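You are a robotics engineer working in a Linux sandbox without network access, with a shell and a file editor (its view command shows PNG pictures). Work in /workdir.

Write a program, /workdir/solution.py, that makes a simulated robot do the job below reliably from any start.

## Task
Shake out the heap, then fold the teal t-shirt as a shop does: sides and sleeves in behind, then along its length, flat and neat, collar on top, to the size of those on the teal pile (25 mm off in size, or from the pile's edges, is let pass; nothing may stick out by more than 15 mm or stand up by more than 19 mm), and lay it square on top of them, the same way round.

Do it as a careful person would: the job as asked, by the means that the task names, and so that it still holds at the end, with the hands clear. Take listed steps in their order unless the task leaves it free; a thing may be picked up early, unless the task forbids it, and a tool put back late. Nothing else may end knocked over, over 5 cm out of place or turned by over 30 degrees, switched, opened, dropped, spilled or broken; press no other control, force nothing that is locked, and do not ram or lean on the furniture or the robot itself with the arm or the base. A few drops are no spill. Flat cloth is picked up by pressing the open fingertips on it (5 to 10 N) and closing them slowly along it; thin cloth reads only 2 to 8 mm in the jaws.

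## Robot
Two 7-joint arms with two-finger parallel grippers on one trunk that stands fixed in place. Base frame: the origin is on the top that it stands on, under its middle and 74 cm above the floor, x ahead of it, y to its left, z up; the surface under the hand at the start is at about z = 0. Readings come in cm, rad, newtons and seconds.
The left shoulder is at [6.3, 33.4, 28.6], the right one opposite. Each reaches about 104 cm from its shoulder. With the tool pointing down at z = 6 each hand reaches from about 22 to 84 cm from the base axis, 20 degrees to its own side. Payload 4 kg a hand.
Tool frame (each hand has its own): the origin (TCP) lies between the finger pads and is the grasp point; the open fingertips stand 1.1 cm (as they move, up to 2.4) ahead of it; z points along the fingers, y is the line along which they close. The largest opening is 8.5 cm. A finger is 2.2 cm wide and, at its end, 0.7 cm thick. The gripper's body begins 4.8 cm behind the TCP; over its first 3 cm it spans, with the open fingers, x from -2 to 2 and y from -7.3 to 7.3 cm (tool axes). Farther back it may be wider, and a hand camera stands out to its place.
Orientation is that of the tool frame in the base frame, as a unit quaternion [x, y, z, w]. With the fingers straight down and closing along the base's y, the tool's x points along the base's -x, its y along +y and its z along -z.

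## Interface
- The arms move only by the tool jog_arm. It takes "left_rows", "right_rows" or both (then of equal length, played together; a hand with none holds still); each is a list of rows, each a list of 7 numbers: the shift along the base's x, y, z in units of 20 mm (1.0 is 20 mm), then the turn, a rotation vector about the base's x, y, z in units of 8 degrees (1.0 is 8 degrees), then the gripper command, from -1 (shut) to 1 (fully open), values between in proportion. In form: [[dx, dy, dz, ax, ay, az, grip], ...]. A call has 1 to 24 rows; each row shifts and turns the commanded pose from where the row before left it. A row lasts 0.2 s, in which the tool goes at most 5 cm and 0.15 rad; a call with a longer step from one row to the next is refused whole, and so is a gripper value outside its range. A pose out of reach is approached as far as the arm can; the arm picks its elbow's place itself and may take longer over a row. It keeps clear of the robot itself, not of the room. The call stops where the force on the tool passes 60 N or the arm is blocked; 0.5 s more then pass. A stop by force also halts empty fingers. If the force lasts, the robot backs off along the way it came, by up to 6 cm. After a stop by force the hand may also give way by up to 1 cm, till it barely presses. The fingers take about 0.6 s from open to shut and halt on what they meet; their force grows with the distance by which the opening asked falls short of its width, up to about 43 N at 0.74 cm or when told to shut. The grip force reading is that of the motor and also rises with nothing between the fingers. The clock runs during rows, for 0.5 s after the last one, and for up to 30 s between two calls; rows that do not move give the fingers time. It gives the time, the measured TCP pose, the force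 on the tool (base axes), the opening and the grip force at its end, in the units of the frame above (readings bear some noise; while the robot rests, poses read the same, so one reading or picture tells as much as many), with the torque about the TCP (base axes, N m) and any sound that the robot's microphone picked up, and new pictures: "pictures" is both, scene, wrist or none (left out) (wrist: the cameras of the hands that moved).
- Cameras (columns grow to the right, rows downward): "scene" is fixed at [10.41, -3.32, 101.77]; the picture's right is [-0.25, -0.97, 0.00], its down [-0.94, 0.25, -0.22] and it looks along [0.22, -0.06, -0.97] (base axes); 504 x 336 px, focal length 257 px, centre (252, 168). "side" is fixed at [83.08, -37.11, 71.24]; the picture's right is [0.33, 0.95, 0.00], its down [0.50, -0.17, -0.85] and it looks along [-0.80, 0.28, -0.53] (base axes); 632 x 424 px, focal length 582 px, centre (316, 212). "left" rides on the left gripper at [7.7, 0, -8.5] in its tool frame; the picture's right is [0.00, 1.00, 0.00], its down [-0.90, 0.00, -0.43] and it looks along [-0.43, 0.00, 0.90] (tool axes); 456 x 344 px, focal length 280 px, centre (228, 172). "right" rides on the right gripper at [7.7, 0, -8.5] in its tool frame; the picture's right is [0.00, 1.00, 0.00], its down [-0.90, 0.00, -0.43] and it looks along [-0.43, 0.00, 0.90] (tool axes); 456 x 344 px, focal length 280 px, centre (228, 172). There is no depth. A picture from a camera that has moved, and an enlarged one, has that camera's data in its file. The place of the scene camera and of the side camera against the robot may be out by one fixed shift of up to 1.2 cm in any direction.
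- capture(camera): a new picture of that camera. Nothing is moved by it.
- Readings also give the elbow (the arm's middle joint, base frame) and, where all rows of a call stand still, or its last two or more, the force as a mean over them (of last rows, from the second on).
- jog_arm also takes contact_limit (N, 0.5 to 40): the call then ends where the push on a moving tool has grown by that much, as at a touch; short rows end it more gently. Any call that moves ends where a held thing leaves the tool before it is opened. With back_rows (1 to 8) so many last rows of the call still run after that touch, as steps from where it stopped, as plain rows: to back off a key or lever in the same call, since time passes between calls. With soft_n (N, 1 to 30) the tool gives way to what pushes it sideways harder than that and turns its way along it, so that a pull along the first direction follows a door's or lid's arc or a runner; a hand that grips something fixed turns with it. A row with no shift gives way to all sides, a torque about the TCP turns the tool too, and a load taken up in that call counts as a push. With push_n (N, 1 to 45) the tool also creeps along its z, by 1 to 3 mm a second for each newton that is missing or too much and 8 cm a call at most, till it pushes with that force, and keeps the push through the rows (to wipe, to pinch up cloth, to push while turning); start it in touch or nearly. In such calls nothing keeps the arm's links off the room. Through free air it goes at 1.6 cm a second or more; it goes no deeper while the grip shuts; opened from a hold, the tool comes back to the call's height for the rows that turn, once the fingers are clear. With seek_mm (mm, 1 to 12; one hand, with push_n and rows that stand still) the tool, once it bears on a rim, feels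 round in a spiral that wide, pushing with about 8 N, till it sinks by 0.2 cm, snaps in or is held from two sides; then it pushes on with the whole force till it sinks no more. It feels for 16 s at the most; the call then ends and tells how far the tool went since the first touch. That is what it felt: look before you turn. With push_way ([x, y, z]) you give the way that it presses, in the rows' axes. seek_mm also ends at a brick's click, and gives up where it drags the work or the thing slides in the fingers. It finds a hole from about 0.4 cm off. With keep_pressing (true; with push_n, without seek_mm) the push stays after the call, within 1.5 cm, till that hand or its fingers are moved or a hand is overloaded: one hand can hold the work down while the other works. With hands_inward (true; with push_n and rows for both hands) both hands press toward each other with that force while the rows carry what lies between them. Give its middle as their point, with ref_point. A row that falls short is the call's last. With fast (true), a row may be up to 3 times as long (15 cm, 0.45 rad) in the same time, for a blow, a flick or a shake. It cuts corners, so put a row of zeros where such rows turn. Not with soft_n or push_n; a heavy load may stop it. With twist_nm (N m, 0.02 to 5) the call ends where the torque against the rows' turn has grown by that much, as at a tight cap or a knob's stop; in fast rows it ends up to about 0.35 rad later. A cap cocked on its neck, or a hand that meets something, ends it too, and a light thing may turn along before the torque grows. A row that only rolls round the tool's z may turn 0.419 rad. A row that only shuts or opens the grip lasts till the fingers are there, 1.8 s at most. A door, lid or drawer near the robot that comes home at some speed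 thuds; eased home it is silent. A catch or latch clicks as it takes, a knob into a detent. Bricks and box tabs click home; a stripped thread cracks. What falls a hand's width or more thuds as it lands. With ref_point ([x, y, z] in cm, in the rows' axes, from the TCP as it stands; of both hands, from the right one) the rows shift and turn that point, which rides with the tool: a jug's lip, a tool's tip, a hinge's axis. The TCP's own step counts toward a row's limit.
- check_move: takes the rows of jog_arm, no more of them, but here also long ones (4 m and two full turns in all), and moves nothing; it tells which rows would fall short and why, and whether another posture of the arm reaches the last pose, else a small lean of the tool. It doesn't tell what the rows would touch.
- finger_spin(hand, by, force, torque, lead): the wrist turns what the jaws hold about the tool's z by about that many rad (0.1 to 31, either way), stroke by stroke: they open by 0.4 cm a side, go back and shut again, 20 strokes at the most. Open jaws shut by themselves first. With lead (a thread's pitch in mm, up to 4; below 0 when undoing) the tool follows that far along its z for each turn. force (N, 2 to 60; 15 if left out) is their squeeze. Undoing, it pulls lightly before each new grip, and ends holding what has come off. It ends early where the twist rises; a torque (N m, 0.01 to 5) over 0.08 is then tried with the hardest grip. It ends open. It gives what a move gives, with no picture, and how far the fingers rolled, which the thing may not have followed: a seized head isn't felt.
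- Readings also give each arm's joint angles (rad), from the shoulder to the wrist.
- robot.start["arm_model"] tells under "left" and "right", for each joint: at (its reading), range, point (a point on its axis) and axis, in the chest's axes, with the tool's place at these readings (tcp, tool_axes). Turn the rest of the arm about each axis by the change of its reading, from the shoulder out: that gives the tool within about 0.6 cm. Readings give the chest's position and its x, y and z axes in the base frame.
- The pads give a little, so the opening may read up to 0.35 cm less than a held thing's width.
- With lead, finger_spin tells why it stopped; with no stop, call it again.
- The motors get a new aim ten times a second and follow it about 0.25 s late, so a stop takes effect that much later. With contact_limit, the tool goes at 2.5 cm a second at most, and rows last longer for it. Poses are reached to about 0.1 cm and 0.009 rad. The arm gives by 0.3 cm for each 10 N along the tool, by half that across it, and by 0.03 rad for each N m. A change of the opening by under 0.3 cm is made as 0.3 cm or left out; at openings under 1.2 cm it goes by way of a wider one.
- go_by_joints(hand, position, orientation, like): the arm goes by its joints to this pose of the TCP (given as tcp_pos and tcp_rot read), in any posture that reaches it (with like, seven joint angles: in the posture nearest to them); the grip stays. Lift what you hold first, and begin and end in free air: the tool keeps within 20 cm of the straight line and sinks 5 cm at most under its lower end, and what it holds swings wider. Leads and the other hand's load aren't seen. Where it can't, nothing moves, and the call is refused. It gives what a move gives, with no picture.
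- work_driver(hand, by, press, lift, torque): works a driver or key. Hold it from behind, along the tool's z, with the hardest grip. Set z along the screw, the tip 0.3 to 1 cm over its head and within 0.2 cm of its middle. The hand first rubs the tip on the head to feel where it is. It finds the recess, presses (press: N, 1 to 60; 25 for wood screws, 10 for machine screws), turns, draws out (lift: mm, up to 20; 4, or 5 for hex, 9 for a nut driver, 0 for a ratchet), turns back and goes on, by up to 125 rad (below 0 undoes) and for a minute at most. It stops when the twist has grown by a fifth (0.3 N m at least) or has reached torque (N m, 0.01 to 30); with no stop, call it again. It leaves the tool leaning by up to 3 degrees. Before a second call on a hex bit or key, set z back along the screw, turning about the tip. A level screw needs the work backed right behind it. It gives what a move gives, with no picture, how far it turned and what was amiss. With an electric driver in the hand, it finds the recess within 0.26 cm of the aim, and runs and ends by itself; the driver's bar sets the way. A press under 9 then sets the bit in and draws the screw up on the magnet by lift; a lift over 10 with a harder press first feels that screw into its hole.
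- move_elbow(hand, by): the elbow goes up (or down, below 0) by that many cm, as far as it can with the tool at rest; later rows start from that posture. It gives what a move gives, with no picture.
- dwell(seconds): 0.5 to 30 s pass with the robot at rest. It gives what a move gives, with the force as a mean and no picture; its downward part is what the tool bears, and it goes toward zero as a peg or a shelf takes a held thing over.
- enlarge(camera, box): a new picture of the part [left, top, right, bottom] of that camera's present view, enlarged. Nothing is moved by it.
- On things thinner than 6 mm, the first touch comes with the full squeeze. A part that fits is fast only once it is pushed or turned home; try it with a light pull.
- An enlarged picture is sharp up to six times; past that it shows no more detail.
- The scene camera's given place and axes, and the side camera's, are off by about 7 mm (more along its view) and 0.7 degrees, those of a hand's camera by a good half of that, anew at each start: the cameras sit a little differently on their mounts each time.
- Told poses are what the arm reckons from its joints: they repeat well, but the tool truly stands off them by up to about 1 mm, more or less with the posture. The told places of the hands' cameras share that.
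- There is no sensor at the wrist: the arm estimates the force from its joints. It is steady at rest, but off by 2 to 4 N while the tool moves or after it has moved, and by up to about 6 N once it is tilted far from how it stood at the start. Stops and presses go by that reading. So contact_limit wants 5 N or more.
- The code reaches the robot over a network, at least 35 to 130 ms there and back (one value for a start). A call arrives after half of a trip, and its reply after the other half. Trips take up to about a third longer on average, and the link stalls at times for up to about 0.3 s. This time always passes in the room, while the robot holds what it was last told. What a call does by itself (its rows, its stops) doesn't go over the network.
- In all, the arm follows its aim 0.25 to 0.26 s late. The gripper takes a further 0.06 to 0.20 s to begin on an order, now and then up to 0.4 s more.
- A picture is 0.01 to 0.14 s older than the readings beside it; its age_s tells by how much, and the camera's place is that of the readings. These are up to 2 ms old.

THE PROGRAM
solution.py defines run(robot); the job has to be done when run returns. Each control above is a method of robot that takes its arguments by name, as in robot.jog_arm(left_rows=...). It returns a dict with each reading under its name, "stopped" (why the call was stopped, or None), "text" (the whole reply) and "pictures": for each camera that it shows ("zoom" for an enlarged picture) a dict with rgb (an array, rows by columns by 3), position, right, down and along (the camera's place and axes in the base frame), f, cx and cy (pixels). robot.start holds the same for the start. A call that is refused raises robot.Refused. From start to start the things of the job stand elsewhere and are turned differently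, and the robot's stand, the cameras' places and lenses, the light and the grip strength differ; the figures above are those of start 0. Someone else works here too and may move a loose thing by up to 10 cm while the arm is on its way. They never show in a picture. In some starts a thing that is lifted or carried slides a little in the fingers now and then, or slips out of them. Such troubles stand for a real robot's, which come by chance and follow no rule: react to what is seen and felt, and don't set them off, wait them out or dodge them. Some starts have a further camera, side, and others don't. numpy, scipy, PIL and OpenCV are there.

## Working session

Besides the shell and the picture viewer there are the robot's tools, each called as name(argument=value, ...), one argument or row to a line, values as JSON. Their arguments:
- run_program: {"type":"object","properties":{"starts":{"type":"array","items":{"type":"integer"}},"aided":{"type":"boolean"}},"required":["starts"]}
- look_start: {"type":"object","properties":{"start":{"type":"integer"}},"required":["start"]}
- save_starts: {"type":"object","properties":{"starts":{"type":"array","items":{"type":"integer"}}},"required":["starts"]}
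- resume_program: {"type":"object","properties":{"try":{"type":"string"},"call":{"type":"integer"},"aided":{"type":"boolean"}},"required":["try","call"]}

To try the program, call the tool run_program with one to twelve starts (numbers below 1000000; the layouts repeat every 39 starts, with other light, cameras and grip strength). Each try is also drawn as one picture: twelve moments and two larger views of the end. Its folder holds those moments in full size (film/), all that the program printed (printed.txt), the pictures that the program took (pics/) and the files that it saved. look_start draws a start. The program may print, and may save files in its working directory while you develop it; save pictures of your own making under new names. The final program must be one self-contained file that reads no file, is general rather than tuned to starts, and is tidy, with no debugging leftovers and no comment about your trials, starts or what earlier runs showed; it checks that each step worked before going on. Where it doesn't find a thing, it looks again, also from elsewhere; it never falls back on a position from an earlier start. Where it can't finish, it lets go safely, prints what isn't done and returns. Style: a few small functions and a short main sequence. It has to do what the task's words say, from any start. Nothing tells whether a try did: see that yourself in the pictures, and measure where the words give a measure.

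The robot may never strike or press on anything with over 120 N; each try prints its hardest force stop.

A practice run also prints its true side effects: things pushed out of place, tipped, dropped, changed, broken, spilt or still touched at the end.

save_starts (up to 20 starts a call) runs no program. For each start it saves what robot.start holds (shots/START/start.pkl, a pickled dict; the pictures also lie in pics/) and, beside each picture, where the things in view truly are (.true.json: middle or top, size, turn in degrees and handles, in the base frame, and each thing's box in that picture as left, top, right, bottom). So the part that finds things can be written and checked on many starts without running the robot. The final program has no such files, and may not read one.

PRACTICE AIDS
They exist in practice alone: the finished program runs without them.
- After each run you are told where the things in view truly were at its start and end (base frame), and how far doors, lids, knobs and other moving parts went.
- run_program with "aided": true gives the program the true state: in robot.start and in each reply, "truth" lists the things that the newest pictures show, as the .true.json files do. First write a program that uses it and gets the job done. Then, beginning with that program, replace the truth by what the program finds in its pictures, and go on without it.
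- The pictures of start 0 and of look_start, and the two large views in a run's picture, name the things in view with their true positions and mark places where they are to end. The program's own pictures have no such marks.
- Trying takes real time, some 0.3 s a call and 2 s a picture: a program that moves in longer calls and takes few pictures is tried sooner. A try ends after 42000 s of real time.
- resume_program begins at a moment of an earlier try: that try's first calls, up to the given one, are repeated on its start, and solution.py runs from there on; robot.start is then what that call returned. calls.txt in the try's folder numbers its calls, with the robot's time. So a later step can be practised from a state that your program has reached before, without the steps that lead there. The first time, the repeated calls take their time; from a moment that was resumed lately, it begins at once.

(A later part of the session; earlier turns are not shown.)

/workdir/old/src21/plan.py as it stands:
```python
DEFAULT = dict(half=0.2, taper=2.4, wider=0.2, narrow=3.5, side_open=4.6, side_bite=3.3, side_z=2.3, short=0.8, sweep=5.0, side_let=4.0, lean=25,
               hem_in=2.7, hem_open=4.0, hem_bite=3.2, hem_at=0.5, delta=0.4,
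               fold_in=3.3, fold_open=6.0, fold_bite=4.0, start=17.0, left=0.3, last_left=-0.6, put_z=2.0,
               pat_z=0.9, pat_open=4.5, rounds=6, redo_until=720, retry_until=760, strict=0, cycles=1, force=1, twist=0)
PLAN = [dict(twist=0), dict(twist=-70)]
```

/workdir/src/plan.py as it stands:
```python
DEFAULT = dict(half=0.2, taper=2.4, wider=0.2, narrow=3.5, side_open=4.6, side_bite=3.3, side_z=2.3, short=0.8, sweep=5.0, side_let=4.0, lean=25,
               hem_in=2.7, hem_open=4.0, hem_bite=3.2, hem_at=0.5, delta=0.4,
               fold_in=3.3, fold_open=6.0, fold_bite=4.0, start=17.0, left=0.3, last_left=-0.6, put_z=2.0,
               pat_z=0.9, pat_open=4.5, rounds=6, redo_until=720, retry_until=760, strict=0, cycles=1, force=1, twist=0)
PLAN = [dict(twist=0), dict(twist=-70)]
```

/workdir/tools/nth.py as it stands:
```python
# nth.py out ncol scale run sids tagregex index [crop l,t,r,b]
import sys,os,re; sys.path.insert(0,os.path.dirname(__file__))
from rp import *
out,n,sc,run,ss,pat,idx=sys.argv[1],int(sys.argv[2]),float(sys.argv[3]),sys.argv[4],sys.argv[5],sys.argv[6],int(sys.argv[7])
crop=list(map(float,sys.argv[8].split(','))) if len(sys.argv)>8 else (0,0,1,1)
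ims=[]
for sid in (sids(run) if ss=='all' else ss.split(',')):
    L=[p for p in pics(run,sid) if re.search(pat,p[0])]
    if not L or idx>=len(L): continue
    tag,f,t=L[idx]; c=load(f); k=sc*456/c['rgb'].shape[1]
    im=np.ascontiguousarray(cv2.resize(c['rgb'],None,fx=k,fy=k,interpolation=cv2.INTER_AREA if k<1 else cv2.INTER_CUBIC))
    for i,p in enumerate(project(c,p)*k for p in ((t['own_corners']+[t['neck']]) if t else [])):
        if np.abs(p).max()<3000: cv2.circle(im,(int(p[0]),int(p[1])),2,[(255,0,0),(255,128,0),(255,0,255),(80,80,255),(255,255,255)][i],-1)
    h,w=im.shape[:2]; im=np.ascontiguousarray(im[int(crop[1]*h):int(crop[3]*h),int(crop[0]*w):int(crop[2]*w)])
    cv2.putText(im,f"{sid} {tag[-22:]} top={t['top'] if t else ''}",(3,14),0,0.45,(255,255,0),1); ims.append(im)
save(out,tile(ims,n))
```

View /workdir/view/a.png

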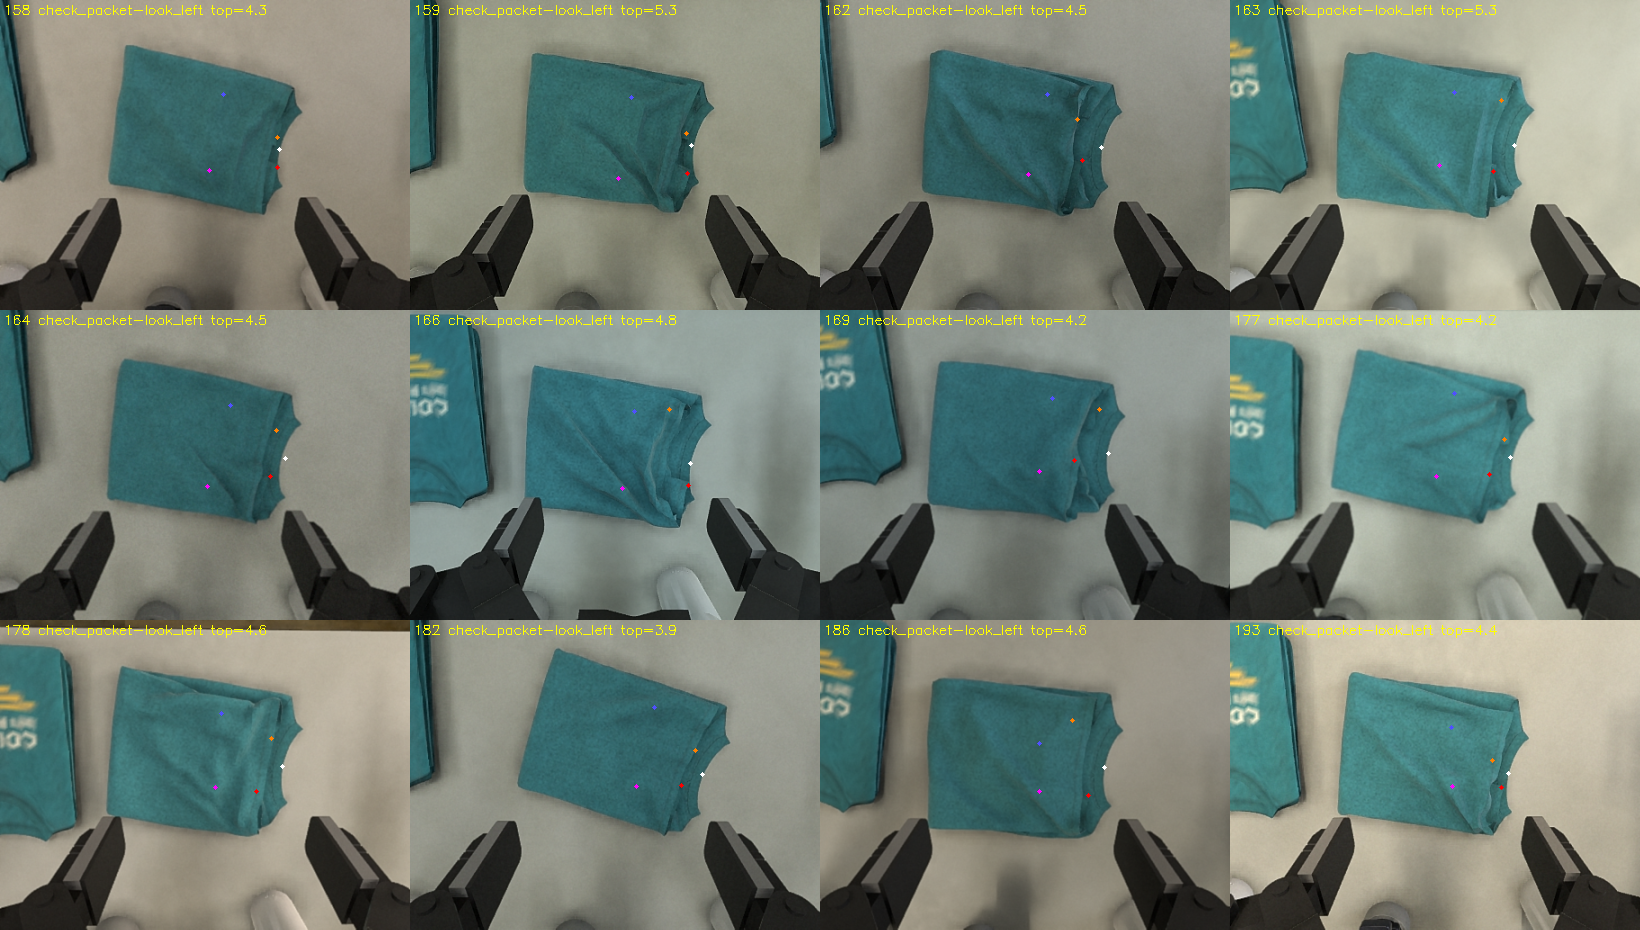

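View /workdir/view/b.png

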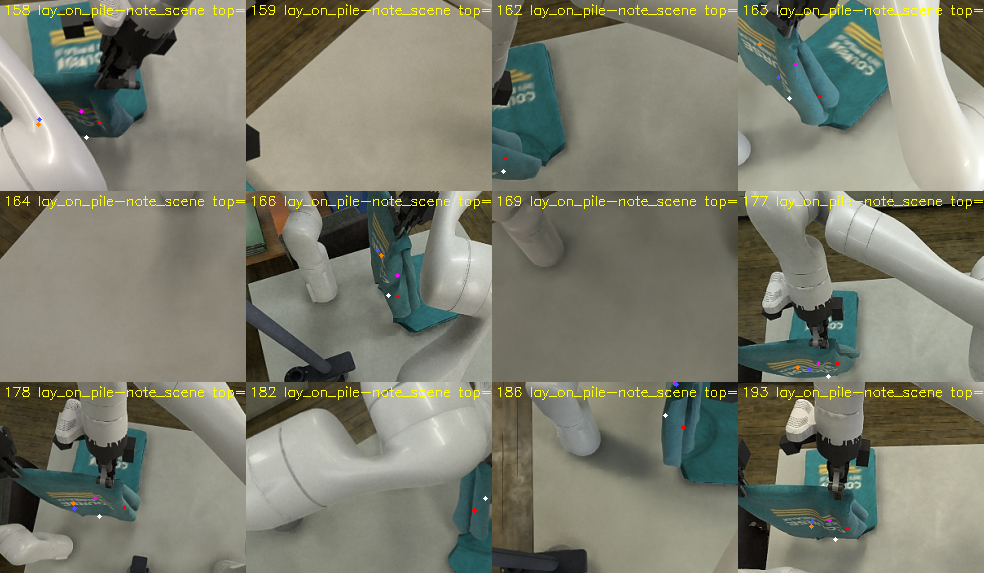

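```bash
cd /workdir; python tools/nth.py view/c.png 4 0.9 22 all note_left 0; python tools/nth.py view/d.png 4 0.9 22 all note_right 0
```

```text
(no output)
```

View /workdir/view/c.png

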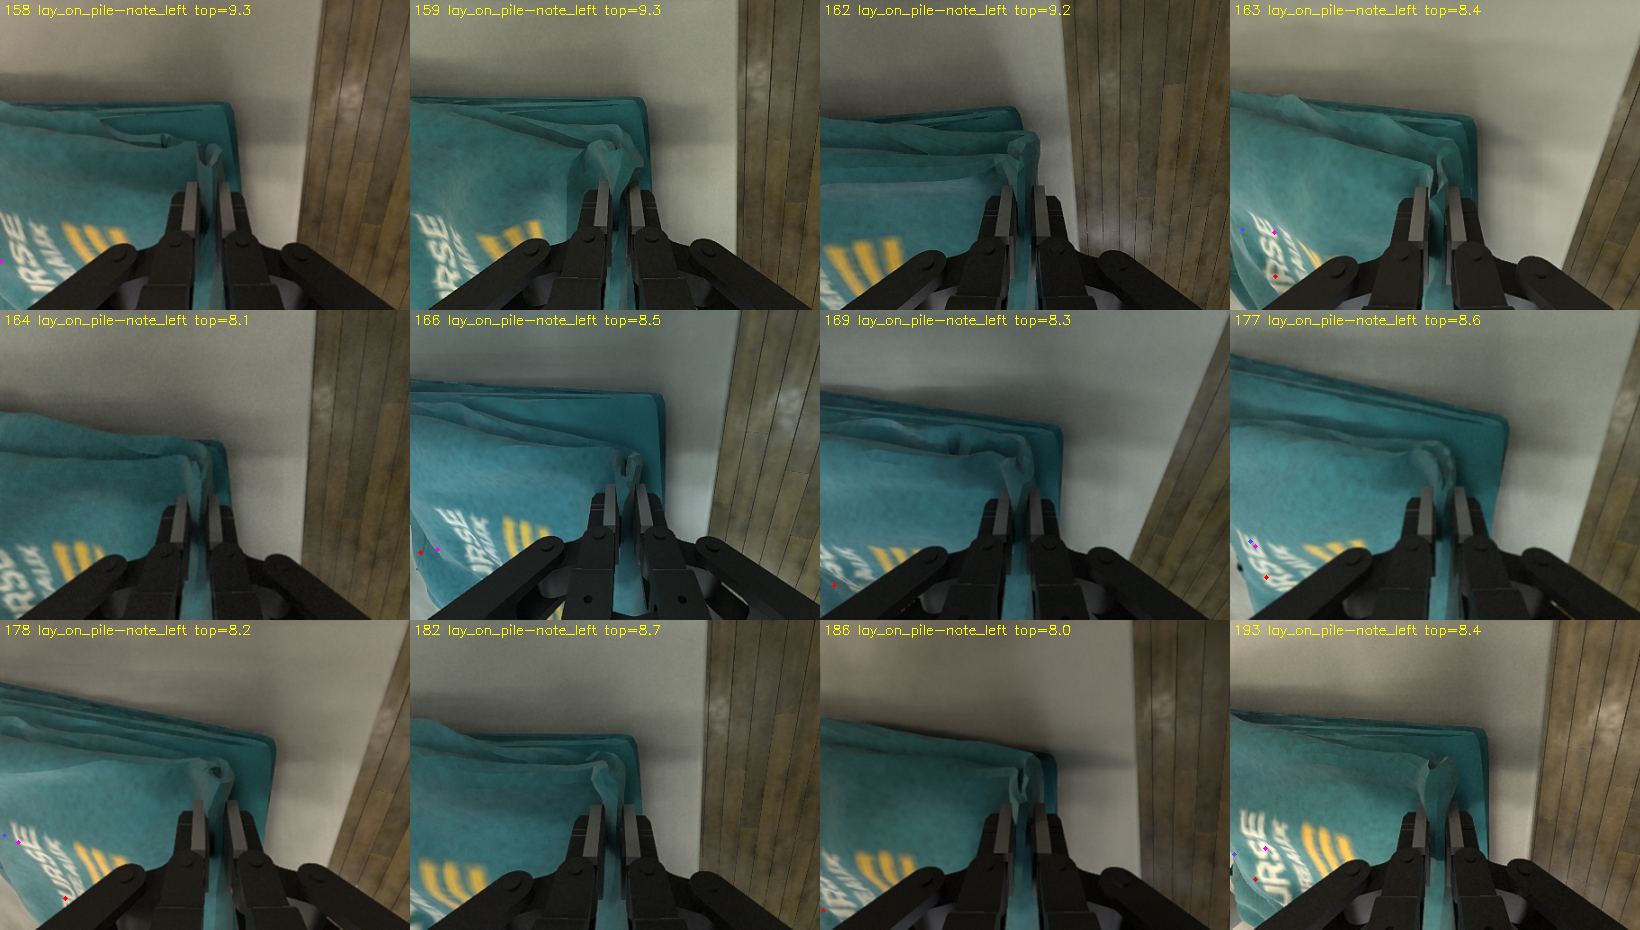

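```bash
cd /workdir; ls -la old old/*/ | head -80; ls runs | sed 's/_start.*//' | uniq -c | tr '\n' ' '; grep -n '"""' old/*.py src/e*.py 2>/dev/null | cut -c1-220 | head -120
```

```text
old:
total 44
drwxr-xr-x 11 agent agent 4096 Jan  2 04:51 .
drwxr-xr-x 11 agent agent 4096 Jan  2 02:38 ..
drwxr-xr-x  2 agent agent 4096 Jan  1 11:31 src12
drwxr-xr-x  2 agent agent 4096 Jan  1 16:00 src15
drwxr-xr-x  2 agent agent 4096 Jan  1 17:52 src16
drwxr-xr-x  2 agent agent 4096 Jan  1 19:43 src17
drwxr-xr-x  2 agent agent 4096 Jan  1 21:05 src18
drwxr-xr-x  2 agent agent 4096 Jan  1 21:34 src19
drwxr-xr-x  2 agent agent 4096 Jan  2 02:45 src20
drwxr-xr-x  2 agent agent 4096 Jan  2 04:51 src21
drwxr-xr-x  2 agent agent 4096 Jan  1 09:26 src8

old/src12/:
total 92
drwxr-xr-x  2 agent agent  4096 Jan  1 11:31 .
drwxr-xr-x 11 agent agent  4096 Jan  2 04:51 ..
-rw-r--r--  1 agent agent  5372 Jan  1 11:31 arms.py
-rw-r--r--  1 agent agent  6161 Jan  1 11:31 base.py
-rw-r--r--  1 agent agent 10589 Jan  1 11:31 core.py
-rw-r--r--  1 agent agent  3114 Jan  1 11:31 dev.py
-rw-r--r--  1 agent agent   636 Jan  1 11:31 e1.py
-rw-r--r--  1 agent agent  1192 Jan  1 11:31 e2.py
-rw-r--r--  1 agent agent  3893 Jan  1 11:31 e3.py
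-rw-r--r--  1 agent agent 11994 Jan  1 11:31 e4.py
-rw-r--r--  1 agent agent  1488 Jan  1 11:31 ident.py
-rw-r--r--  1 agent agent 12142 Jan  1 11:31 main.py
-rw-r--r--  1 agent agent   910 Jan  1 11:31 plan.py
-rw-r--r--  1 agent agent  1353 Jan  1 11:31 plan_kin.py
-rw-r--r--  1 agent agent    38 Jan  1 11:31 st.py

old/src15/:
total 96
drwxr-xr-x  2 agent agent  4096 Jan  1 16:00 .
drwxr-xr-x 11 agent agent  4096 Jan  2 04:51 ..
-rw-r--r--  1 agent agent  5833 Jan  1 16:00 arms.py
-rw-r--r--  1 agent agent  6161 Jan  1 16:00 base.py
-rw-r--r--  1 agent agent 10589 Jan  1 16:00 core.py
-rw-r--r--  1 agent agent  3114 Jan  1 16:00 dev.py
-rw-r--r--  1 agent agent   636 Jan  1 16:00 e1.py
-rw-r--r--  1 agent agent  1192 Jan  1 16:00 e2.py
-rw-r--r--  1 agent agent  3893 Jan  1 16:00 e3.py
-rw-r--r--  1 agent agent 11994 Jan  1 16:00 e4.py
-rw-r--r--  1 agent agent  1488 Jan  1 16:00 ident.py
-rw-r--r--  1 agent agent 15011 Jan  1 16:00 main.py
-rw-r--r--  1 agent agent  1123 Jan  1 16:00 plan.py
-rw-r--r--  1 agent agent  1353 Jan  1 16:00 plan_kin.py
-rw-r--r--  1 agent agent    38 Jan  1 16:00 st.py

old/src16/:
total 104
drwxr-xr-x  2 agent agent  4096 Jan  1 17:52 .
drwxr-xr-x 11 agent agent  4096 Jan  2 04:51 ..
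-rw-r--r--  1 agent agent  6716 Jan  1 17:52 arms.py
-rw-r--r--  1 agent agent  6161 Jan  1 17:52 base.py
-rw-r--r--  1 agent agent 12335 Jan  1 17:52 core.py
-rw-r--r--  1 agent agent  3114 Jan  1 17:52 dev.py
-rw-r--r--  1 agent agent   636 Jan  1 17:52 e1.py
-rw-r--r--  1 agent agent  1192 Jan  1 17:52 e2.py
-rw-r--r--  1 agent agent  3893 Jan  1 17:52 e3.py
-rw-r--r--  1 agent agent 11994 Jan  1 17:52 e4.py
-rw-r--r--  1 agent agent  1488 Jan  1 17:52 ident.py
-rw-r--r--  1 agent agent 17574 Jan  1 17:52 main.py
-rw-r--r--  1 agent agent  1134 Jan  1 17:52 plan.py
-rw-r--r--  1 agent agent  1353 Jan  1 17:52 plan_kin.py
-rw-r--r--  1 agent agent    38 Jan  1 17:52 st.py

old/src17/:
total 104
drwxr-xr-x  2 agent agent  4096 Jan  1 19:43 .
drwxr-xr-x 11 agent agent  4096 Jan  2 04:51 ..
-rw-r--r--  1 agent agent  6835 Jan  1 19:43 arms.py
-rw-r--r--  1 agent agent  6161 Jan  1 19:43 base.py
-rw-r--r--  1 agent agent 12439 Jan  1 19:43 core.py
-rw-r--r--  1 agent agent  3114 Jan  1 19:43 dev.py
-rw-r--r--  1 agent agent   636 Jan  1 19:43 e1.py
-rw-r--r--  1 agent agent  1192 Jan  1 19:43 e2.py
-rw-r--r--  1 agent agent  3893 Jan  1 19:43 e3.py
-rw-r--r--  1 agent agent 11994 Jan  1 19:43 e4.py
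      1 002       1 004       3 005      12 006      12 007      12 008      12 009       1 010       1 011      12 012       1 013      12 014      12 015      12 016      12 017      12 018      12 019      12 020      12 021      12 022 src/e4.py:100:    """sgn +1: the far side comes toward the robot"""
src/e4.py:119:    """hands across heading a about c, the left one on the left"""
```

```bash
cd /workdir; for v in 8 12 15 16 17 18 19; do echo "=== $v"; grep -h "^def " old/src$v/main.py | tr '\n' ' ' | cut -c1-900; echo; cat old/src$v/plan.py | cut -c1-420; done; sed -n 115,204p src/e4.py | cut -c1-200
```

```text
=== 8
def find_pile(arms): def see_shirt(pic, pile, z=0.5): def overview(arms, pile): def find_tip(arms, pile, hand, middle): def facing(hand, p, heading): def lift_heap(arms, pile): def catch_lowest(arms): def lay_diagonal(arms, pile, length): def along_y(left, right, rise=0.0): def spread(arms, pile, plan): def fold_sides(arms, pile, plan): def abreast(middle, z, heading, half, camera=0, pitch=0, lean=0): def fold_length(arms, pile, plan): def do_job(robot): 

DEFAULT = dict(xmax=20, width=27.5, ridge=5.0, lean=25, kind="V", half=9.5, u0=7, cam=0, pitch=0, opening=5.0, spread=0, post="pat")
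PLAN = {
 0: dict(),
 8: dict(pitch=35, spread=5, post="stroke", lean=0),
 1: dict(half=8.2, u0=8.5, pitch=35, spread=5, ridge=4.0),
 13: dict(half=0, u0=6, pitch=35),
 19: dict(half=10, u0=6.5, opening=3.5, spread=5, ridge=4.0),
 7: dict(half=10, u0=5.5, cam=90, opening=6.5, lean=0),
 23: dict(half=0, u0=6.5, opening=6.5, post="stroke"),
 30: dict(half=9, u0=7.5, pitch=35, opening=4, post="stroke", ridge=4.0),
 25: dict(kind="E", xmax=25, half=8.3, cam=0),
 6: dict(kind="E", xmax=25, half=9.4, cam=90, ridge=4.0, post="stroke"),
 21: dict(kind="E", xmax=25, half=9.5, cam=0, opening=6, spread=5),
 36: dict(kind="E", xmax=25, half=10, cam=90, opening=4, lean=0),
}
=== 12
def find_pile(arms): def see_shirt(pic, pile, z=0.5): def overview(arms, pile): def find_tip(arms, pile, hand, middle): def facing(hand, p, heading): def lift_heap(arms, pile): def catch_lowest(arms): def lay_diagonal(arms, pile, length): def along_y(left, right, rise=0.0): def spread(arms, pile, plan): def fold_sides(arms, pile, plan): def abreast(middle, z, heading, half, splay=(0, 0), lean=0): def take_shoulders(arms, plan): def lay_on_pile(arms, pile, at, heading): def let_go(arms, pile): def pat_down(arms, pile, gap=1.3): def do_job(robot): 

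DEFAULT = dict(xmax=22, width=27.5, ridge=5.0, lean=25, taut=2.0, half=7.0, u0=8.5, cams=(0, 0), seq=0, pinch_splay=(0, 0), splay=(15, 15), opening=5.0,
               slack=0, gather=0, hem=-2, low=3.6, release="spread", press=1.0, gap=1.1)
A = dict(cams=(0, 180), seq=1)
B = dict(cams=(90, 90), pinch_splay=(14, 22), splay=(16, 22), gather=1.5)
C = dict(cams=(45, 135), seq=1, gather=1, half=7.5, u0=8)
PLAN = {
 30: dict(A),
 2: dict(A, opening=3.5, release="plain"),
 8: dict(A, half=6, u0=9.5, opening=4, splay=(20, 20)),
 13: dict(A, half=7.5, u0=7.5, opening=4, slack=0.7),
 7: dict(B),
 3: dict(B, opening=3.5, gather=1, release="sweep"),
 25: dict(B, half=6, u0=9, opening=4, gather=1),
 1: dict(B, half=8.5, u0=7.5, opening=4, gather=1, release="plain"),
 0: dict(C),
 21: dict(C, opening=4, release="plain"),
 19: dict(C, cams=(135, 45), opening=4.5),
 23: dict(A, half=8.5, u0=7.5, opening=3.5),
}
=== 15
def find_pile(arms): def see_shirt(pic, pile, z=0.5): def overview(arms, pile): def find_tip(arms, pile, middle): def facing(hand, p, heading): def find_collar(plan, shoulders=((3.5, -13), (3.5, 13))): def level_hand(heading): def lift_heap(arms, pile): def catch_lowest(arms): def lay_diagonal(arms, pile, length): def along_y(left, right, camera=-90, rise=0.0): def take_shoulder(arms, pile, plan): def draw_over_edge(arms, pile, both, x, sweep=0.0): def take_far_line(arms, pile, plan, half): def pitched(heading, camera, pitch): def sleeve_end(plan, pile, origin, u, far): def fold_far_side(arms, pile, plan): def abreast(middle, z, heading, half, camera=90, pitch=0, apart=0): def fold_length(arms, pile, plan): def lay_on_pile(arms, pile, plan): def pat_down(arms, pile, gap=1.3): def do_job(robot): 

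DEFAULT = dict(last=2.3, regrip=(1.0, 1.0), taut=2.0, ridge=14.3, ridge_sweep=0.0, width=27.0, short=4.0, lean=25, sweep=4.0,
               hem="u", hem_half=10.0, hem_open=5.0, hem_tilt=4, hem_at=4.5, hem_cam=0, hem_lean=12, hem_sweep=4.0,
               half=10.5, outer=1.0, opening=7.5, tilt=4, force=7, hang=31.0, beyond=1.0, rest=29.5, pitch=20, low=4.0, put_sweep=5.0, put_open=3.0)
PLAN = {
 0: {},
 19: dict(hem_tilt=0, tilt=0, opening=6.5),
 23: dict(hem_tilt=8, tilt=10, opening=7.5),
 6: dict(hem="v", hem_cam=180, hem_tilt=0, hem_open=6.0),
 21: dict(hem="v", hem_cam=180, hem_tilt=0, hem_open=7.0, half=9.6),
 13: dict(hem_at=6.0, opening=8.3, hem_open=6.0),
 12: dict(hem_sweep=0.0, put_sweep=0.0, sweep=0.0, hem_at=3.0),
 8: dict(ridge_sweep=3.0, hem_open=4.0, half=9.6),
 25: dict(hem_lean=25, pitch=30, put_open=4.5),
 30: dict(hem_lean=0, hem_sweep=6.0, pitch=5, put_sweep=7.0),
 2: dict(hem_at=7.5, opening=6.0, outer=0.0),
 7: dict(hem_half=11.0, half=11.5, force=10),
}
for i, sid in enumerate(PLAN):
    PLAN[sid].update(last=(2.3, 0.75)[i % 2], regrip=((0.45, 1.0), (0.7, 1.0), (1.0, 1.0))[i % 3])
=== 16
def find_pile(arms): def see_shirt(pic, pile, z=0.5): def overview(arms, pile): def find_tip(arms, pile, middle): def facing(hand, p, heading): def find_collar(plan, shoulders=((3.5, -13), (3.5, 13))): def level_hand(heading): def lift_heap(arms, pile): def catch_lowest(arms): def lay_diagonal(arms, pile, length): def along_y(left, right, camera=-90, rise=0.0): def take_shoulder(arms, pile, plan): def draw_over_edge(arms, pile, both, x): def take_far_line(arms, pile, plan, half): def sleeve_end(plan, pile, origin, u, far): def fold_far_side(arms, pile, plan): def fold_length(arms, pile, plan): def look_at_packet(arms, pile, middle, heading): def slide_beside_pile(arms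, pile, box): def turn_onto_pile(arms, pile, box): def pat_down(arms, pile, gap=1.2): def do_job(robot): 

DEFAULT = dict(width=27.0, lean=25, sweep=6.5, side_open=4.0, side_in=1.7, side_end=2.3, side_z=3.7, side_let=2.0,
               hem_in=2.0, hem_open=5.0, hem_bite=4.0, hem_tilt=8, hem_creep=1.0, hem_at=5.0, hem_z=1.8, hem_lean=25, hem_lean_left=10, hem_sweep=7.0, hem_let=2.0,
               gap=3.5, press=6, press_half=10.5, press_step=2.0,
               fold_in=3.7, collar_in=8.7, bite=4.2, opening=5.5, tilt=8, creep=1.0, taut=0.3, over=0.0, apex=16, low=1.8, put_lean=25, put_lean_right=20, roll_step=2.5, put_open=2.5, put_sweep=6.5, pat=0)
STD = dict(tilt=0, creep=0, opening=5.0, bite=5.7)
PLAN = {0: dict(pat=1), 19: dict(press=4, apex=13), 21: dict(hem_bite=3.2, hem_open=4, hem_sweep=6, apex=22, pat=1), 12: dict(press=8, bite=3.4, opening=4.5, pat=1),
        2: dict(tilt=12, low=2.3), 7: dict(STD, side_open=3.2, side_in=1.4, pat=1), 25: dict(press_step=1.2, hem_tilt=0, hem_creep=0, hem_bite=5.0, hem_at=4.0), 8: dict(apex=13, side_sweep=8, sweep=8),
        6: dict(STD, press=8), 13: dict(hem_bite=3.2, hem_open=4, hem_sweep=6), 23: dict(press=4, tilt=12), 30: dict(press=8, apex=20, side_open=3.2, side_in=1.4)}
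=== 17
def find_pile(arms): def see_shirt(pic, pile, z=0.5): def overview(arms, pile): def find_tip(arms, pile, middle): def facing(hand, p, heading): def find_collar(plan, shoulders=((3.5, -13), (3.5, 13)), near=None): def level_hand(heading): def lift_heap(arms, pile): def catch_lowest(arms): def lay_diagonal(arms, pile, length): def along_y(left, right, camera=-90, rise=0.0): def take_shoulder(arms, pile, plan): def draw_over_edge(arms, pile, both, x): def take_far_line(arms, pile, plan, half): def sleeve_end(plan, pile, origin, u, far): def fold_far_side(arms, pile, plan): def take_corners(arms, plan, middle, u, far_hand, s, level): def abreast(middle, heading, half, pitch=0, camera=90, splay=0): def fold_length(arms, pile, plan): def look_at_packet(arms, pile, middle, heading): def lay_on_pile(arms, pile, box, again=False): def pat_down(arms, pile, gap=1.2): def do_job(robot): 

def spec(**k):
    s = SimpleNamespace(**{**dict(angle=0, open=5.0, end_in=2.5, side_in=2.5, tilt=0, creep=0, least=0.2), **k})
    vars(s).setdefault("bite", s.end_in + s.open / 2)
    return s
H1, H1S = spec(side_in=0.9), spec(open=4.0, end_in=1.2, side_in=0.9, tilt=8, creep=1)
H2, H3 = spec(angle=45, open=7.0, end_in=1.6, side_in=1.6, bite=2.5), spec(angle=90, end_in=1.6, side_in=1.5, creep=1, bite=2.7)
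H4 = spec(open=4.0, end_in=1.2, side_in=2.0, tilt=8, creep=1)
F0, F1, F3 = spec(least=0.3), spec(end_in=1.0, tilt=8, creep=1, least=0.3), spec(open=6.0, end_in=1.0, side_in=3.5, tilt=8, creep=1, least=0.3)
F2, F4 = spec(angle=45, open=8.0, end_in=2.0, side_in=2.0, bite=3.0, least=0.3), spec(open=5.5, end_in=1.2, least=0.3)
SA = dict(side_open=5.0, side_in=2.2, side_z=4.1, short=4.0, sweep=4.0, side_let=2.5, lean=25)
SB, SC, SD = dict(SA, side_z=6.5, sweep=0.0, side_let=4.0, short=4.7), dict(SA, side_z=5.2, side_let=3.0, short=4.3), dict(SA, side_z=7.5, lean=45, sweep=0.0, side_let=4.0, short=4.0)
DEFAULT = dict(SA, width=27.0, side_end=2.6, hem=H1, hem_at=5.5, hem_z=3.5, hem_lean=25, hem_sweep=3.0, hem_let=4.0,
               fold=F1, taut=0.2, drag=2.0, put_lean=25, put_z=3.0, put_open=4.5, put_sweep=3.0, pat=1)
PLAN = {0: dict(SB, hem=H1, fold=F1, drag=1.0), 19: dict(SC, hem=H1S, fold=F0, put_sweep=5.0), 21: dict(SA, hem=H4, fold=F2, drag=1.0, pat=0), 12: dict(SD, hem=H2, fold=F4, put_sweep=0.0, put_z=4.0),
        2: dict(SB, hem=H3, fold=F3, hem_sweep=0.0, drag=4.0), 7: dict(SC, hem=H1, fold=F2, hem_sweep=5.0, put_sweep=0.0, pat=0), 25: dict(SA, hem=H1S, fold=F1, hem_sweep=0.0, hem_z=4.5, drag=-1.0, put_z=2.0),
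        8: dict(SD, hem=H2, fold=F0, hem_sweep=0.0, drag=4.0, pat=0), 6: dict(SC, hem=H1S, fold=F1, put_z=4.0), 13: dict(SB, hem=H1, fold=F4, hem_z=4.5, put_lean=35, pat=0),
        23: dict(SC, hem=H3, fold=F1, drag=0.0, put_sweep=0.0), 30: dict(SA, hem=H4, fold=F3, hem_z=2.5, hem_sweep=5.0, put_z=2.0, put_sweep=5.0, pat=0)}
=== 18
def find_pile(arms): def see_shirt(pic, pile, z=0.5): def overview(arms, pile): def find_tip(arms, pile, middle): def facing(hand, p, heading): def find_collar(plan, shoulders=((3.5, -13), (3.5, 13)), near=None): def level_hand(heading): def lift_heap(arms, pile): def catch_lowest(arms): def lay_diagonal(arms, pile, length): def along_y(left, right, camera=-90, rise=0.0): def take_shoulder(arms, pile, plan): def draw_over_edge(arms, pile, both, x): def take_far_line(arms, pile, plan, half, taper=0.0): def sleeve_end(plan, pile, origin, u, far): def fold_far_side(arms, pile, plan): def take_corners(arms, plan, middle, u, far_hand, s, level): def abreast(middle, heading, half, pitch=0, about=PITCH): def fold_length(arms, pile, plan): def look_at_packet(arms, pile, middle, heading): def lay_on_pile(arms, pile, box): def pat_down(arms, pile, gap=1.2): def do_job(robot): 

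def spec(**k):
    s = SimpleNamespace(**{**dict(angle=0, open=5.0, end_in=2.5, side_in=2.5, tilt=8, creep=1, least=0.2), **k})
    vars(s).setdefault("bite", s.end_in + s.open / 2)
    return s
H4, H6, H7 = spec(open=4.0, end_in=1.2, side_in=2.0), spec(open=5.0, end_in=0.6, side_in=2.3), spec(open=4.6, end_in=1.3, side_in=2.2)
F3, F5, F6 = spec(open=6.0, end_in=1.0, side_in=3.3, least=0.45), spec(open=7.0, end_in=1.5, side_in=3.3, least=0.45), spec(open=6.0, end_in=1.5, side_in=4.2, least=0.45)
F7, F8 = spec(open=7.5, end_in=1.25, side_in=4.2, least=0.45), spec(open=7.0, end_in=0.5, side_in=2.8, least=0.45)
DEFAULT = dict(side_open=5.0, side_in=2.2, side_z=4.5, short=4.1, sweep=4.5, side_let=2.7, lean=25, half=13.7, taper=2.0, width=26.6, side_end=2.6,
               hem=H4, hem_at=2.3, hem_z=2.5, hem_lean=25, hem_sweep=5.0, hem_let=4.0,
               fold=F3, taut=0.2, start=17.0, carry=3.5, put_lean=25, put_z=2.0, put_open=4.5, put_sweep=5.0)
PLAN = {0: dict(hem=H6, fold=F3, start=16.0), 19: dict(hem=H6, fold=F5, taper=1.3), 21: dict(hem=H7, fold=F6, start=15.0), 12: dict(hem=H4, fold=F7, put_sweep=6.0),
        2: dict(hem=H7, fold=F8, taper=1.3, start=18.5), 7: dict(hem=H4, fold=F5, taper=2.7, put_sweep=6.0), 25: dict(hem=H6, fold=F6, taper=1.3, carry=2.5), 8: dict(hem=H7, fold=F3, taper=2.7, taut=-0.5),
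        6: dict(hem=H4, fold=F8, taut=0.7), 13: dict(hem=H6, fold=F7, taper=1.3, start=15.0, put_sweep=6.0), 23: dict(hem=H7, fold=F5, carry=4.5, put_sweep=6.0), 30: dict(hem=H4, fold=F3, taper=2.0, start=18.5)}
=== 19
def survey(arms, pile): def measure_pile(arms, pile): def find_pile(arms): def see_shirt(pic, pile, z=0.5): def overview(arms, pile): def find_tip(arms, pile, middle, leftward): def find_collar(plan, shoulders=((3.5, -13), (3.5, 13)), near=None): def level_hand(heading): def facing(hand, p, heading): def lift_heap(arms, pile, leftward): def catch_lowest(arms): def lay_diagonal(arms, pile, length): def along_y(left, right, camera=-90, rise=0.0): def take_shoulder(arms, pile, plan): def draw_over_edge(arms, pile, both): def take_far_line(arms, pile, plan, half, taper=0.0): def shake_out(arms, pile, leftward): def fold_first_side(arms, pile, plan): def sleeve_end(plan, pile, origin, u, far): def fold_second_side(arms, pile, plan): def take_corners(arms, plan, middle, u, far_hand, side_in, **scoop): def fold_length(arms, pile, plan): def check_packet(arms, pile, middle, u): def lay_on_pile(a

DEFAULT = dict(half=0.2, taper=2.6, wider=0.0, narrow=3.8, side_open=4.6, side_bite=3.3, side_z=2.3, short=0.8, sweep=5.0, side_let=4.0, lean=25,
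               hem_in=2.7, hem_open=4.0, hem_bite=3.2, hem_at=0.5, delta=1.5,
               fold_in=3.3, fold_open=6.0, fold_bite=4.0, start=17.0, left=1.0, put_z=2.0,
               lump=2.4, pats=3, pat_z=0.9, pat_open=4.5, rounds=3, redo_until=0, retry_until=200, strict=0)
F8, FS = dict(fold_open=7.0, fold_bite=4.0, fold_in=2.8), dict(fold_open=5.0, fold_bite=3.4, fold_in=2.8)
PLAN = {10: {}, 22: dict(narrow=3.0, taper=2.0, delta=0.8), 27: dict(narrow=4.6, taper=3.2, pat_open=2.5), 3: dict(side_z=3.0, delta=2.2, **F8),
        26: dict(pat_open=2.5, **FS), 11: dict(narrow=3.0, side_bite=2.8, side_open=4.0, pat_z=0.6), 14: dict(delta=0.8, pat_open=6.5, **FS),
        19: dict(side_z=3.0, narrow=4.6, pat_open=2.5, pat_z=0.6), 2: dict(wider=0.6, put_z=2.6), 33: dict(wider=0.6, narrow=4.6, taper=3.2, **F8),
        18: dict(side_z=1.8, delta=2.2, pat_open=6.5), 35: dict(wider=0.6, side_let=3.2, sweep=4.0, **FS)}
        legs.append({**leg, "step": 3.5})
    b.path(*legs); shots(b, "fold2"); release(b, HANDS)

def pairp(c, z, a, half, cam):
    """hands across heading a about c, the left one on the left"""
    P = {h: flat(c) + SIDE[h] * half * hd(a + 90) + z * UP for h in HANDS}
    return {h: (P[h], aim(h, P[h] + (z == 0) * 3 * UP, cam + a, 32 if z > 15 and a > 30 else 0)) for h in HANDS}

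def strip_axis(b):
    N, HA, HB, SA, SB = pts(b); u = unit(flat((HA + HB) / 2 - N))
    return flat(N) - 2.6 * u, u

def c_lay(b, g, cam, half, u0):
    e = hd(g.a); c = g.c
    b.path({**pairp(c + 21.5 * e, 37.5 + 5.5 - u0, g.a, half, cam), "step": 3.5}); shots(b, "hem")
    legs = [pairp(c + (18.6 - r * np.cos(np.radians(t))) * e, 6.5 + r * np.sin(np.radians(t)), g.a, half, cam)
            for t, r in ((75, 30), (55, 29.5), (35, 30), (15, 31), (2, 37.2 - u0 - 0.5))]
    b.path(*[{**l, "step": 3.5} for l in legs]); shots(b, "put"); release(b, HANDS)

def end_shoulders(b, g, faceup, close, jbend):
    O, u = strip_axis(b); u0, half = 5.5, 11.3
    a0 = head(u) if faceup else head(-u); cam = {(0, "v"): 0, (0, "u"): -90, (1, "v"): 0, (1, "u"): 90}[(faceup, close)]
    c0 = O + u0 * u
    pinch(b, pairp(c0, 0, a0, half, cam), thick=0.7)
    e = hd(g.a); m = np.array([max(c0[0], 40), c0[1] - 8, 0])
    if jbend:
        yp = g.py - 14.3
        b.path(pairp(c0 + 5 * u, 22, a0, half, cam), pairp(m + [0, -2, 0], 50, a0 - 25, half, cam)); shots(b, "up")
        b.path(*[{**pairp(p, z, a, half, cam), "step": 3} for p, z, a in (([g.px - 13, yp + 3], 54, 45), ([g.px - 9, g.py - 2], 55, 12), (g.c - 1 * e, 55, g.a))]); shots(b, "over")
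    else:
        b.path(pairp(c0 + 5 * u, 22, a0, half, cam), pairp(m, 48, a0 * 0.6, half, cam), pairp(m + [2, 4, 0], 70, a0 * 0.15, half, cam)); shots(b, "up")
        b.path({**pairp(g.c - 14 * e, 69, g.a, half, cam), "step": 3}); shots(b, "over")
    c_lay(b, g, cam, half, u0)

def end_middle(b, g):
    O, u = strip_axis(b); half = 11.3; c0 = O + 37.3 * u; a0 = head(u); e = hd(g.a)
    pinch(b, pairp(c0, 0, a0, half, 90), thick=0.7)
    b.path(pairp(c0 - 5 * u, 20, a0, half, 90), pairp([42, g.yn - 20], 44, a0 / 2, half, 90)); shots(b, "up")
    b.path({**pairp(g.c - 19 * e, 45, g.a, half, 90), "step": 3.5}); shots(b, "over")
    b.path({**pairp(g.c + 16.5 * e, 11, g.a, half, 90), "step": 3.5}, pairp(g.c + 17 * e, 8, g.a, half, 90)); shots(b, "put"); release(b, HANDS)

def end_packet(b, g, close):
    O, u = strip_axis(b); N, HA, HB, SA, SB = pts(b); H = flat(HA + HB) / 2 - 3 * u; a = head(u)
    pinch(b, {"right": (H, a)}, w=8.0, thick=0.5)
    F = O + 36 * u; r = np.linalg.norm(H - F)
    b.path(*[{"right": (F + (r - t / 180) * np.cos(np.radians(t)) * u + (3.5 + 0.8 * r * np.sin(np.radians(t)) + t / 120) * UP, a + t / 4), "step": 3.5} for t in (30, 60, 90, 120, 150, 180)])
    release(b, ["right"]); top(b, g, "packet")
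    N, HA, HB, SA, SB = pts(b); u0 = max(7.5, (flat(HA + HB) / 2 - O) @ u + 2.5); L("u0", u0); u0 = min(u0, 12)
    half = 11.3; cam = 0 if close == "v" else -90; a0 = head(-u); c0 = O + u0 * u; e = hd(g.a)
    pinch(b, pairp(c0, 0, a0, half, cam), w=6.0, thick=1.2)
    b.path(pairp(c0 + 4 * u, 20, a0, half, cam), pairp([max(c0[0], 42), c0[1]], 38, a0 / 2, half, cam)); shots(b, "up")
    b.path({**pairp(g.c + 20 * e, 46 - u0, g.a, half, cam), "step": 3.5}); shots(b, "over")
    b.path(*[{**pairp(g.c + x * e, z, g.a, half, cam), "step": 3} for x, z in ((19, 42 - u0), (-16 + u0, 12), (-18 + u0, 8))]); shots(b, "put"); release(b, HANDS)

PLAN = {0: (3, "sv"), 1: (2, "sv"), 3: (1, "su"), 5: (2, "jv"), 6: (3, "m"), 7: (2, "pv"), 9: (1, "ju"), 12: (2, "su"), 16: (1, "pu"), 23: (3, "su"), 28: (3, "m"), 34: (2, "pv")}

def run(robot):
    b = Bot(robot); sid = ident(robot); g = G(); g.k = STARTS.index(sid); route, end = PLAN[sid]; b.log(f"start {sid} {route} {end}"); b.tr()
    pile = max((t for t in robot.start["truth"] if t["name"].startswith("folded")), key=lambda t: t["centre"][2])
    g.c = flat(pile["centre"]); g.px, g.py = g.c[:2]; g.a = pile["yaw"] - 90
    g.far = 57 + 5 * np.ceil((g.px - 37.5) / 5); g.yn = 5 * round(g.py / 5) - 23
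    front(b, g)
    if route == 1:
        side_hold(b, g, 14.7, 5.5); X = g.far - 3.5
        b.path(two(g, 24, 56), two(g, 25, 43), two(g, X, 5, step=3.5), two(g, X + 0.5, 3.5)); shots(b, "lay1")
        b.path({"right": ([X - 4, g.yr, 9],), "step": 2}, {"right": ([X - 6.5, g.yr, 4.2],), "step": 2}); release(b, HANDS); top(b, g, "flat2")
        N, HA, HB, SA, SB = pts(b); fold_side(b, g, (N[0] - 14.3 + HA[0] + 9.0) / 2, SA, HA, -1)
    else:
        side_hold(b, g, 21, 8); X = max(18, g.far - 50)
        over_edge(b, g, two(g, g.far - 12, 15), two(g, X + 2, 7), two(g, X, 3.5)); shots(b, "lay1")
        release(b, HANDS); top(b, g, "flat1")
        ridge_a(b, g)
        if route == 2:
            X = max(18, g.far - 53)
            over_edge(b, g, two(g, g.far - 10, 26), two(g, X + 3, 6), two(g, X, 3.5)); shots(b, "lay2")
            release(b, HANDS); top(b, g, "flat2")
            N, HA, HB, SA, SB = pts(b); fold_side(b, g, X - 2 + 28.6, SB, HB, 1)
        else:
            X = max(20, g.far - 45)
            over_edge(b, g, two(g, X, 28)); shots(b, "lay2")
            N, HA, HB, SA, SB = pts(b); xf = np.clip(HB[0] - 8.5, X + 2, X + 16); L("xf", xf - X)
            b.path(two(g, xf, 29, step=3.5), two(g, xf + 10, 25, step=3.5), two(g, xf + 26, 6, step=3.5), two(g, xf + 27, 3.8)); shots(b, "fold2")
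            release(b, HANDS)
    top(b, g, "strip")
    if end[0] in "sj": end_shoulders(b, g, int(route == 3), end[1], end[0] == "j")
    elif end == "m": end_middle(b, g)
    else: end_packet(b, g, end[1])
    b.path({"right": ([42, -25, 35], 10, 1), "left": ([42, g.py + 4, 35], 0, 1)})
    b.path({"left": look("left", [g.px + 3, g.py, 58], [g.px - 6, g.py, 0], [1, 0, 0])}); shots(b, "end", ("left", "scene", "side"))
    b.path({"right": look("right", [g.px + 4, g.py - 50, 24], [g.px, g.py, 0], [0, 0, 1])}); shots(b, "endside", ("right",))
```

```bash
cd /workdir; sed -n '/^def fold_length/,/^def do_job/p' old/src15/main.py; grep -h "PIC" runs/015_start0/log.txt | awk '{print $3}' | tr '\n' ' '; grep -h "^## took\|^## pinch\|TROUBLE" runs/015_start*/log.txt | tail -30 | cut -c1-150
```

```text
def fold_length(arms, pile, plan):
    """Take the strip's hem, draw the strip up to the pile and lay the hem on the shoulders."""
    origin, u, far = find_collar(plan)
    sides = {d: [plan.edge(origin + d * u + 6 * s * far * (s > 0), s * far) for s in (1, -1)] for d in (8, 14, 22, 44, 54, 62)}
    note("strip", widths=[np.linalg.norm(a - b) for a, b in sides.values()], mids=[((a + b) / 2 - origin) @ far for a, b in sides.values()])
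    low = np.mean(sides[62], 0)
    u = unit(low - np.mean(sides[8], 0))
    half, camera = (V.hem_half, 90) if V.hem == "u" else (np.linalg.norm(np.subtract(*sides[62])) / 2 - V.hem_open / 2 + 0.6, V.hem_cam)
    grips = abreast(low, 0, bearing(-u), half, camera, V.hem_tilt)
    grips = {hand: (plan.edge(p, u) - (V.hem_open / 2 - 0.8 if V.hem == "u" else 2.0) * u, rot) for hand, (p, rot) in grips.items()}
    note("hem", ends=[(p - origin) @ u for p, _ in grips.values()])
    arms.move({hand: (p + 16 * UP, rot) for hand, (p, rot) in grips.items()})
    arms.pinch(grips, V.hem_open, 0.6)
    y = max(pile.middle[1] - 53, -23)
    x = min(39 + 0.5 * (y + 23), 43, pile.far - 17)

    def both(middle, z, heading=-90, pitch=0, apart=14):
        return abreast(middle, z, heading, half, camera, pitch, apart)

    arms.move(both([x + 1, low[1] + 8], 15), both([x + 2, y + 46], 32, pitch=-10))
    peek("drawn")
    arms.move(both([x + 1, y + 35], 30), both([x, y + 26], 26), both([x, y + 18], 21), step=3.5)
    origin, u, far = find_collar(see_shirt(arms.picture("left"), pile, 0.7), ((3.0, -12), (3.0, 12)))
    arms.move(both(origin + (V.hem_at + 7) * u, 12, bearing(-u), -5, 8), both(origin + (V.hem_at + 3) * u, 4.2, bearing(-u), -V.hem_lean, 3), step=3)
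    peek("hem", ("side",))
    arms.release(HANDS, {hand: -V.hem_sweep * u for hand in HANDS}, 2.5 if V.hem == "u" else 4.5, rise=7)
    arms.move({"right": ([36, -42, 22], 0, 1), "left": ([46, y + 16, 22], 0, 1)})
    return see_shirt(arms.look("left", at_height(origin + 12 * u + 2 * far, 46), origin + 12 * u - 3 * far), pile, 1.0)


def lay_on_pile(arms, pile, plan):
    """Take all layers at the shoulders, lift the folded shirt and lay it on the pile, front up."""
    origin, u, far = find_collar(plan)
    sides = {d: [plan.edge(origin + d * u, s * far) for s in (1, -1)] for d in (8, 14, 20, 26)}
    note("packet", widths=[np.linalg.norm(a - b) for a, b in sides.values()], mids=[((a + b) / 2 - origin) @ far for a, b in sides.values()])
    middle, heading = origin + far * ((np.mean(sides[8] + sides[14], 0) - origin) @ far), bearing(-u)

    def both(p, z, heading, pitch=0, apart=12):
        return abreast(p, z, heading, V.half, 90, pitch, apart)

    arms.move({"left": both(middle + 8 * u, 14, heading)["left"]})
    arms.pinch(both(middle + (V.outer + V.opening / 2) * u, 0, heading, -V.tilt, 0), V.opening, 1.2, V.force)
    peek("clamp", ("side",))
    e, top, hang = way(pile.heading), pile.top, V.hang
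    end = pile.middle + 18.1 * e
    arms.move(both(middle + 12 * u + 4 * far, 15, heading), both([48, middle[1] + 24], top + hang - 3, 0.7 * heading), step=3.5)
    peek("lifted")
    arms.move(both([52, pile.middle[1] - 8], top + hang + 3, 0.3 * heading, 10), both(end + V.beyond * e, top + hang + 3, pile.heading, 20), step=3)
    peek("over", ("side",))
    last = end - V.rest * e
    pitch = np.clip(2 * (last[0] - 25), 0, V.pitch)
    arms.move(both(end + (V.beyond - 1) * e, top + hang - 1.5, pile.heading, 20), both(end + (V.beyond - 9) * e, top + hang - 9, pile.heading, 25),
              both(last + 4 * e, top + 8.5, pile.heading, pitch, 5), both(last, top + V.low, pile.heading, pitch, 3), step=2.5)
    peek("put", ("side",))
    arms.release(HANDS, {hand: -V.put_sweep * e for hand in HANDS}, V.put_open)


def pat_down(arms, pile, gap=1.3):
    """Pat the folds along both sides and the far end with the open fingertips."""
    e, n, z = way(pile.heading), way(pile.heading + 90), pile.top + tip_ahead(8.5) + gap
    legs = []
    spots = [(x, 12, 90) for x in (-10, -5.8, 7, 11.2)] + [(16.5, 9, 0)]
    for x, half, camera in spots:
        def both(h):
            return {hand: (at_height(pile.middle + x * e + SIDE[hand] * half * n, z + h), pile.heading + camera, 1) for hand in HANDS}
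        if not legs:
            arms.move(both(14))
        legs += [both(6), both(0), both(0), both(6)]
    arms.move(*legs, step=3)
    arms.move(both(16))


def do_job(robot):
find_pile-look_left find_pile-look_left lift_heap-overview_right lift_heap-find_tip_right catch_lowest_left catch_lowest_left lay_diagonal-look_right draw_over_edge-overview_right draw_over_edge-overview_right draw_over_edge-overview_right side_side fold_far_side-overview_right drawn_scene drawn_side fold_length_left hem_side fold_length-look_left clamp_side lifted_scene lifted_side over_side put_side end0_left end1_left end_side endlow_right TROUBLE the left hand holds no cloth
TROUBLE the right hand holds no cloth
TROUBLE stopped in row 1 (left hand): the arm was blocked (arm near the other arm); the commanded pose is now the measured one
TROUBLE the left hand holds no cloth
TROUBLE the left hand holds no cloth
```

```bash
cd /workdir; python tools/nth.py view/a.png 4 0.9 15 all end0_left 0; python tools/nth.py view/b.png 4 0.9 15 all fold_length-look 0; for s in runs/015_start*; do echo $s $(grep "lay_on_pile/pinch" $s/log.txt | tail -1 | grep -o "w[0-9.]*/[0-9.]*" | tr '\n' ' ') $(grep TROUBLE $s/log.txt | cut -c1-60); done
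```

```text
runs/015_start0 w0.76/20.4 w0.4/42.6
runs/015_start12 w0.56/35.2 w0.68/29.1
runs/015_start13 w0.52/36.0 w0.84/23.6
runs/015_start19 w0.0/24.7 w0.0/24.9 TROUBLE the left hand holds no cloth
runs/015_start2 w0.16/29.9 w0.08/30.0 TROUBLE the right hand holds no cloth
runs/015_start21 TROUBLE stopped in row 1 (left hand): the arm was blocked (a
runs/015_start23 w0.0/19.5 w0.0/20.7 TROUBLE the left hand holds no cloth
runs/015_start25 w0.68/21.7 w0.15/25.8
runs/015_start30 w0.44/38.1 w0.36/37.3
runs/015_start6 w0.0/24.8 w0.0/28.2 TROUBLE the left hand holds no cloth
runs/015_start7 w0.84/24.8 w0.55/22.9
runs/015_start8 w0.4/25.3 w0.43/25.5
```

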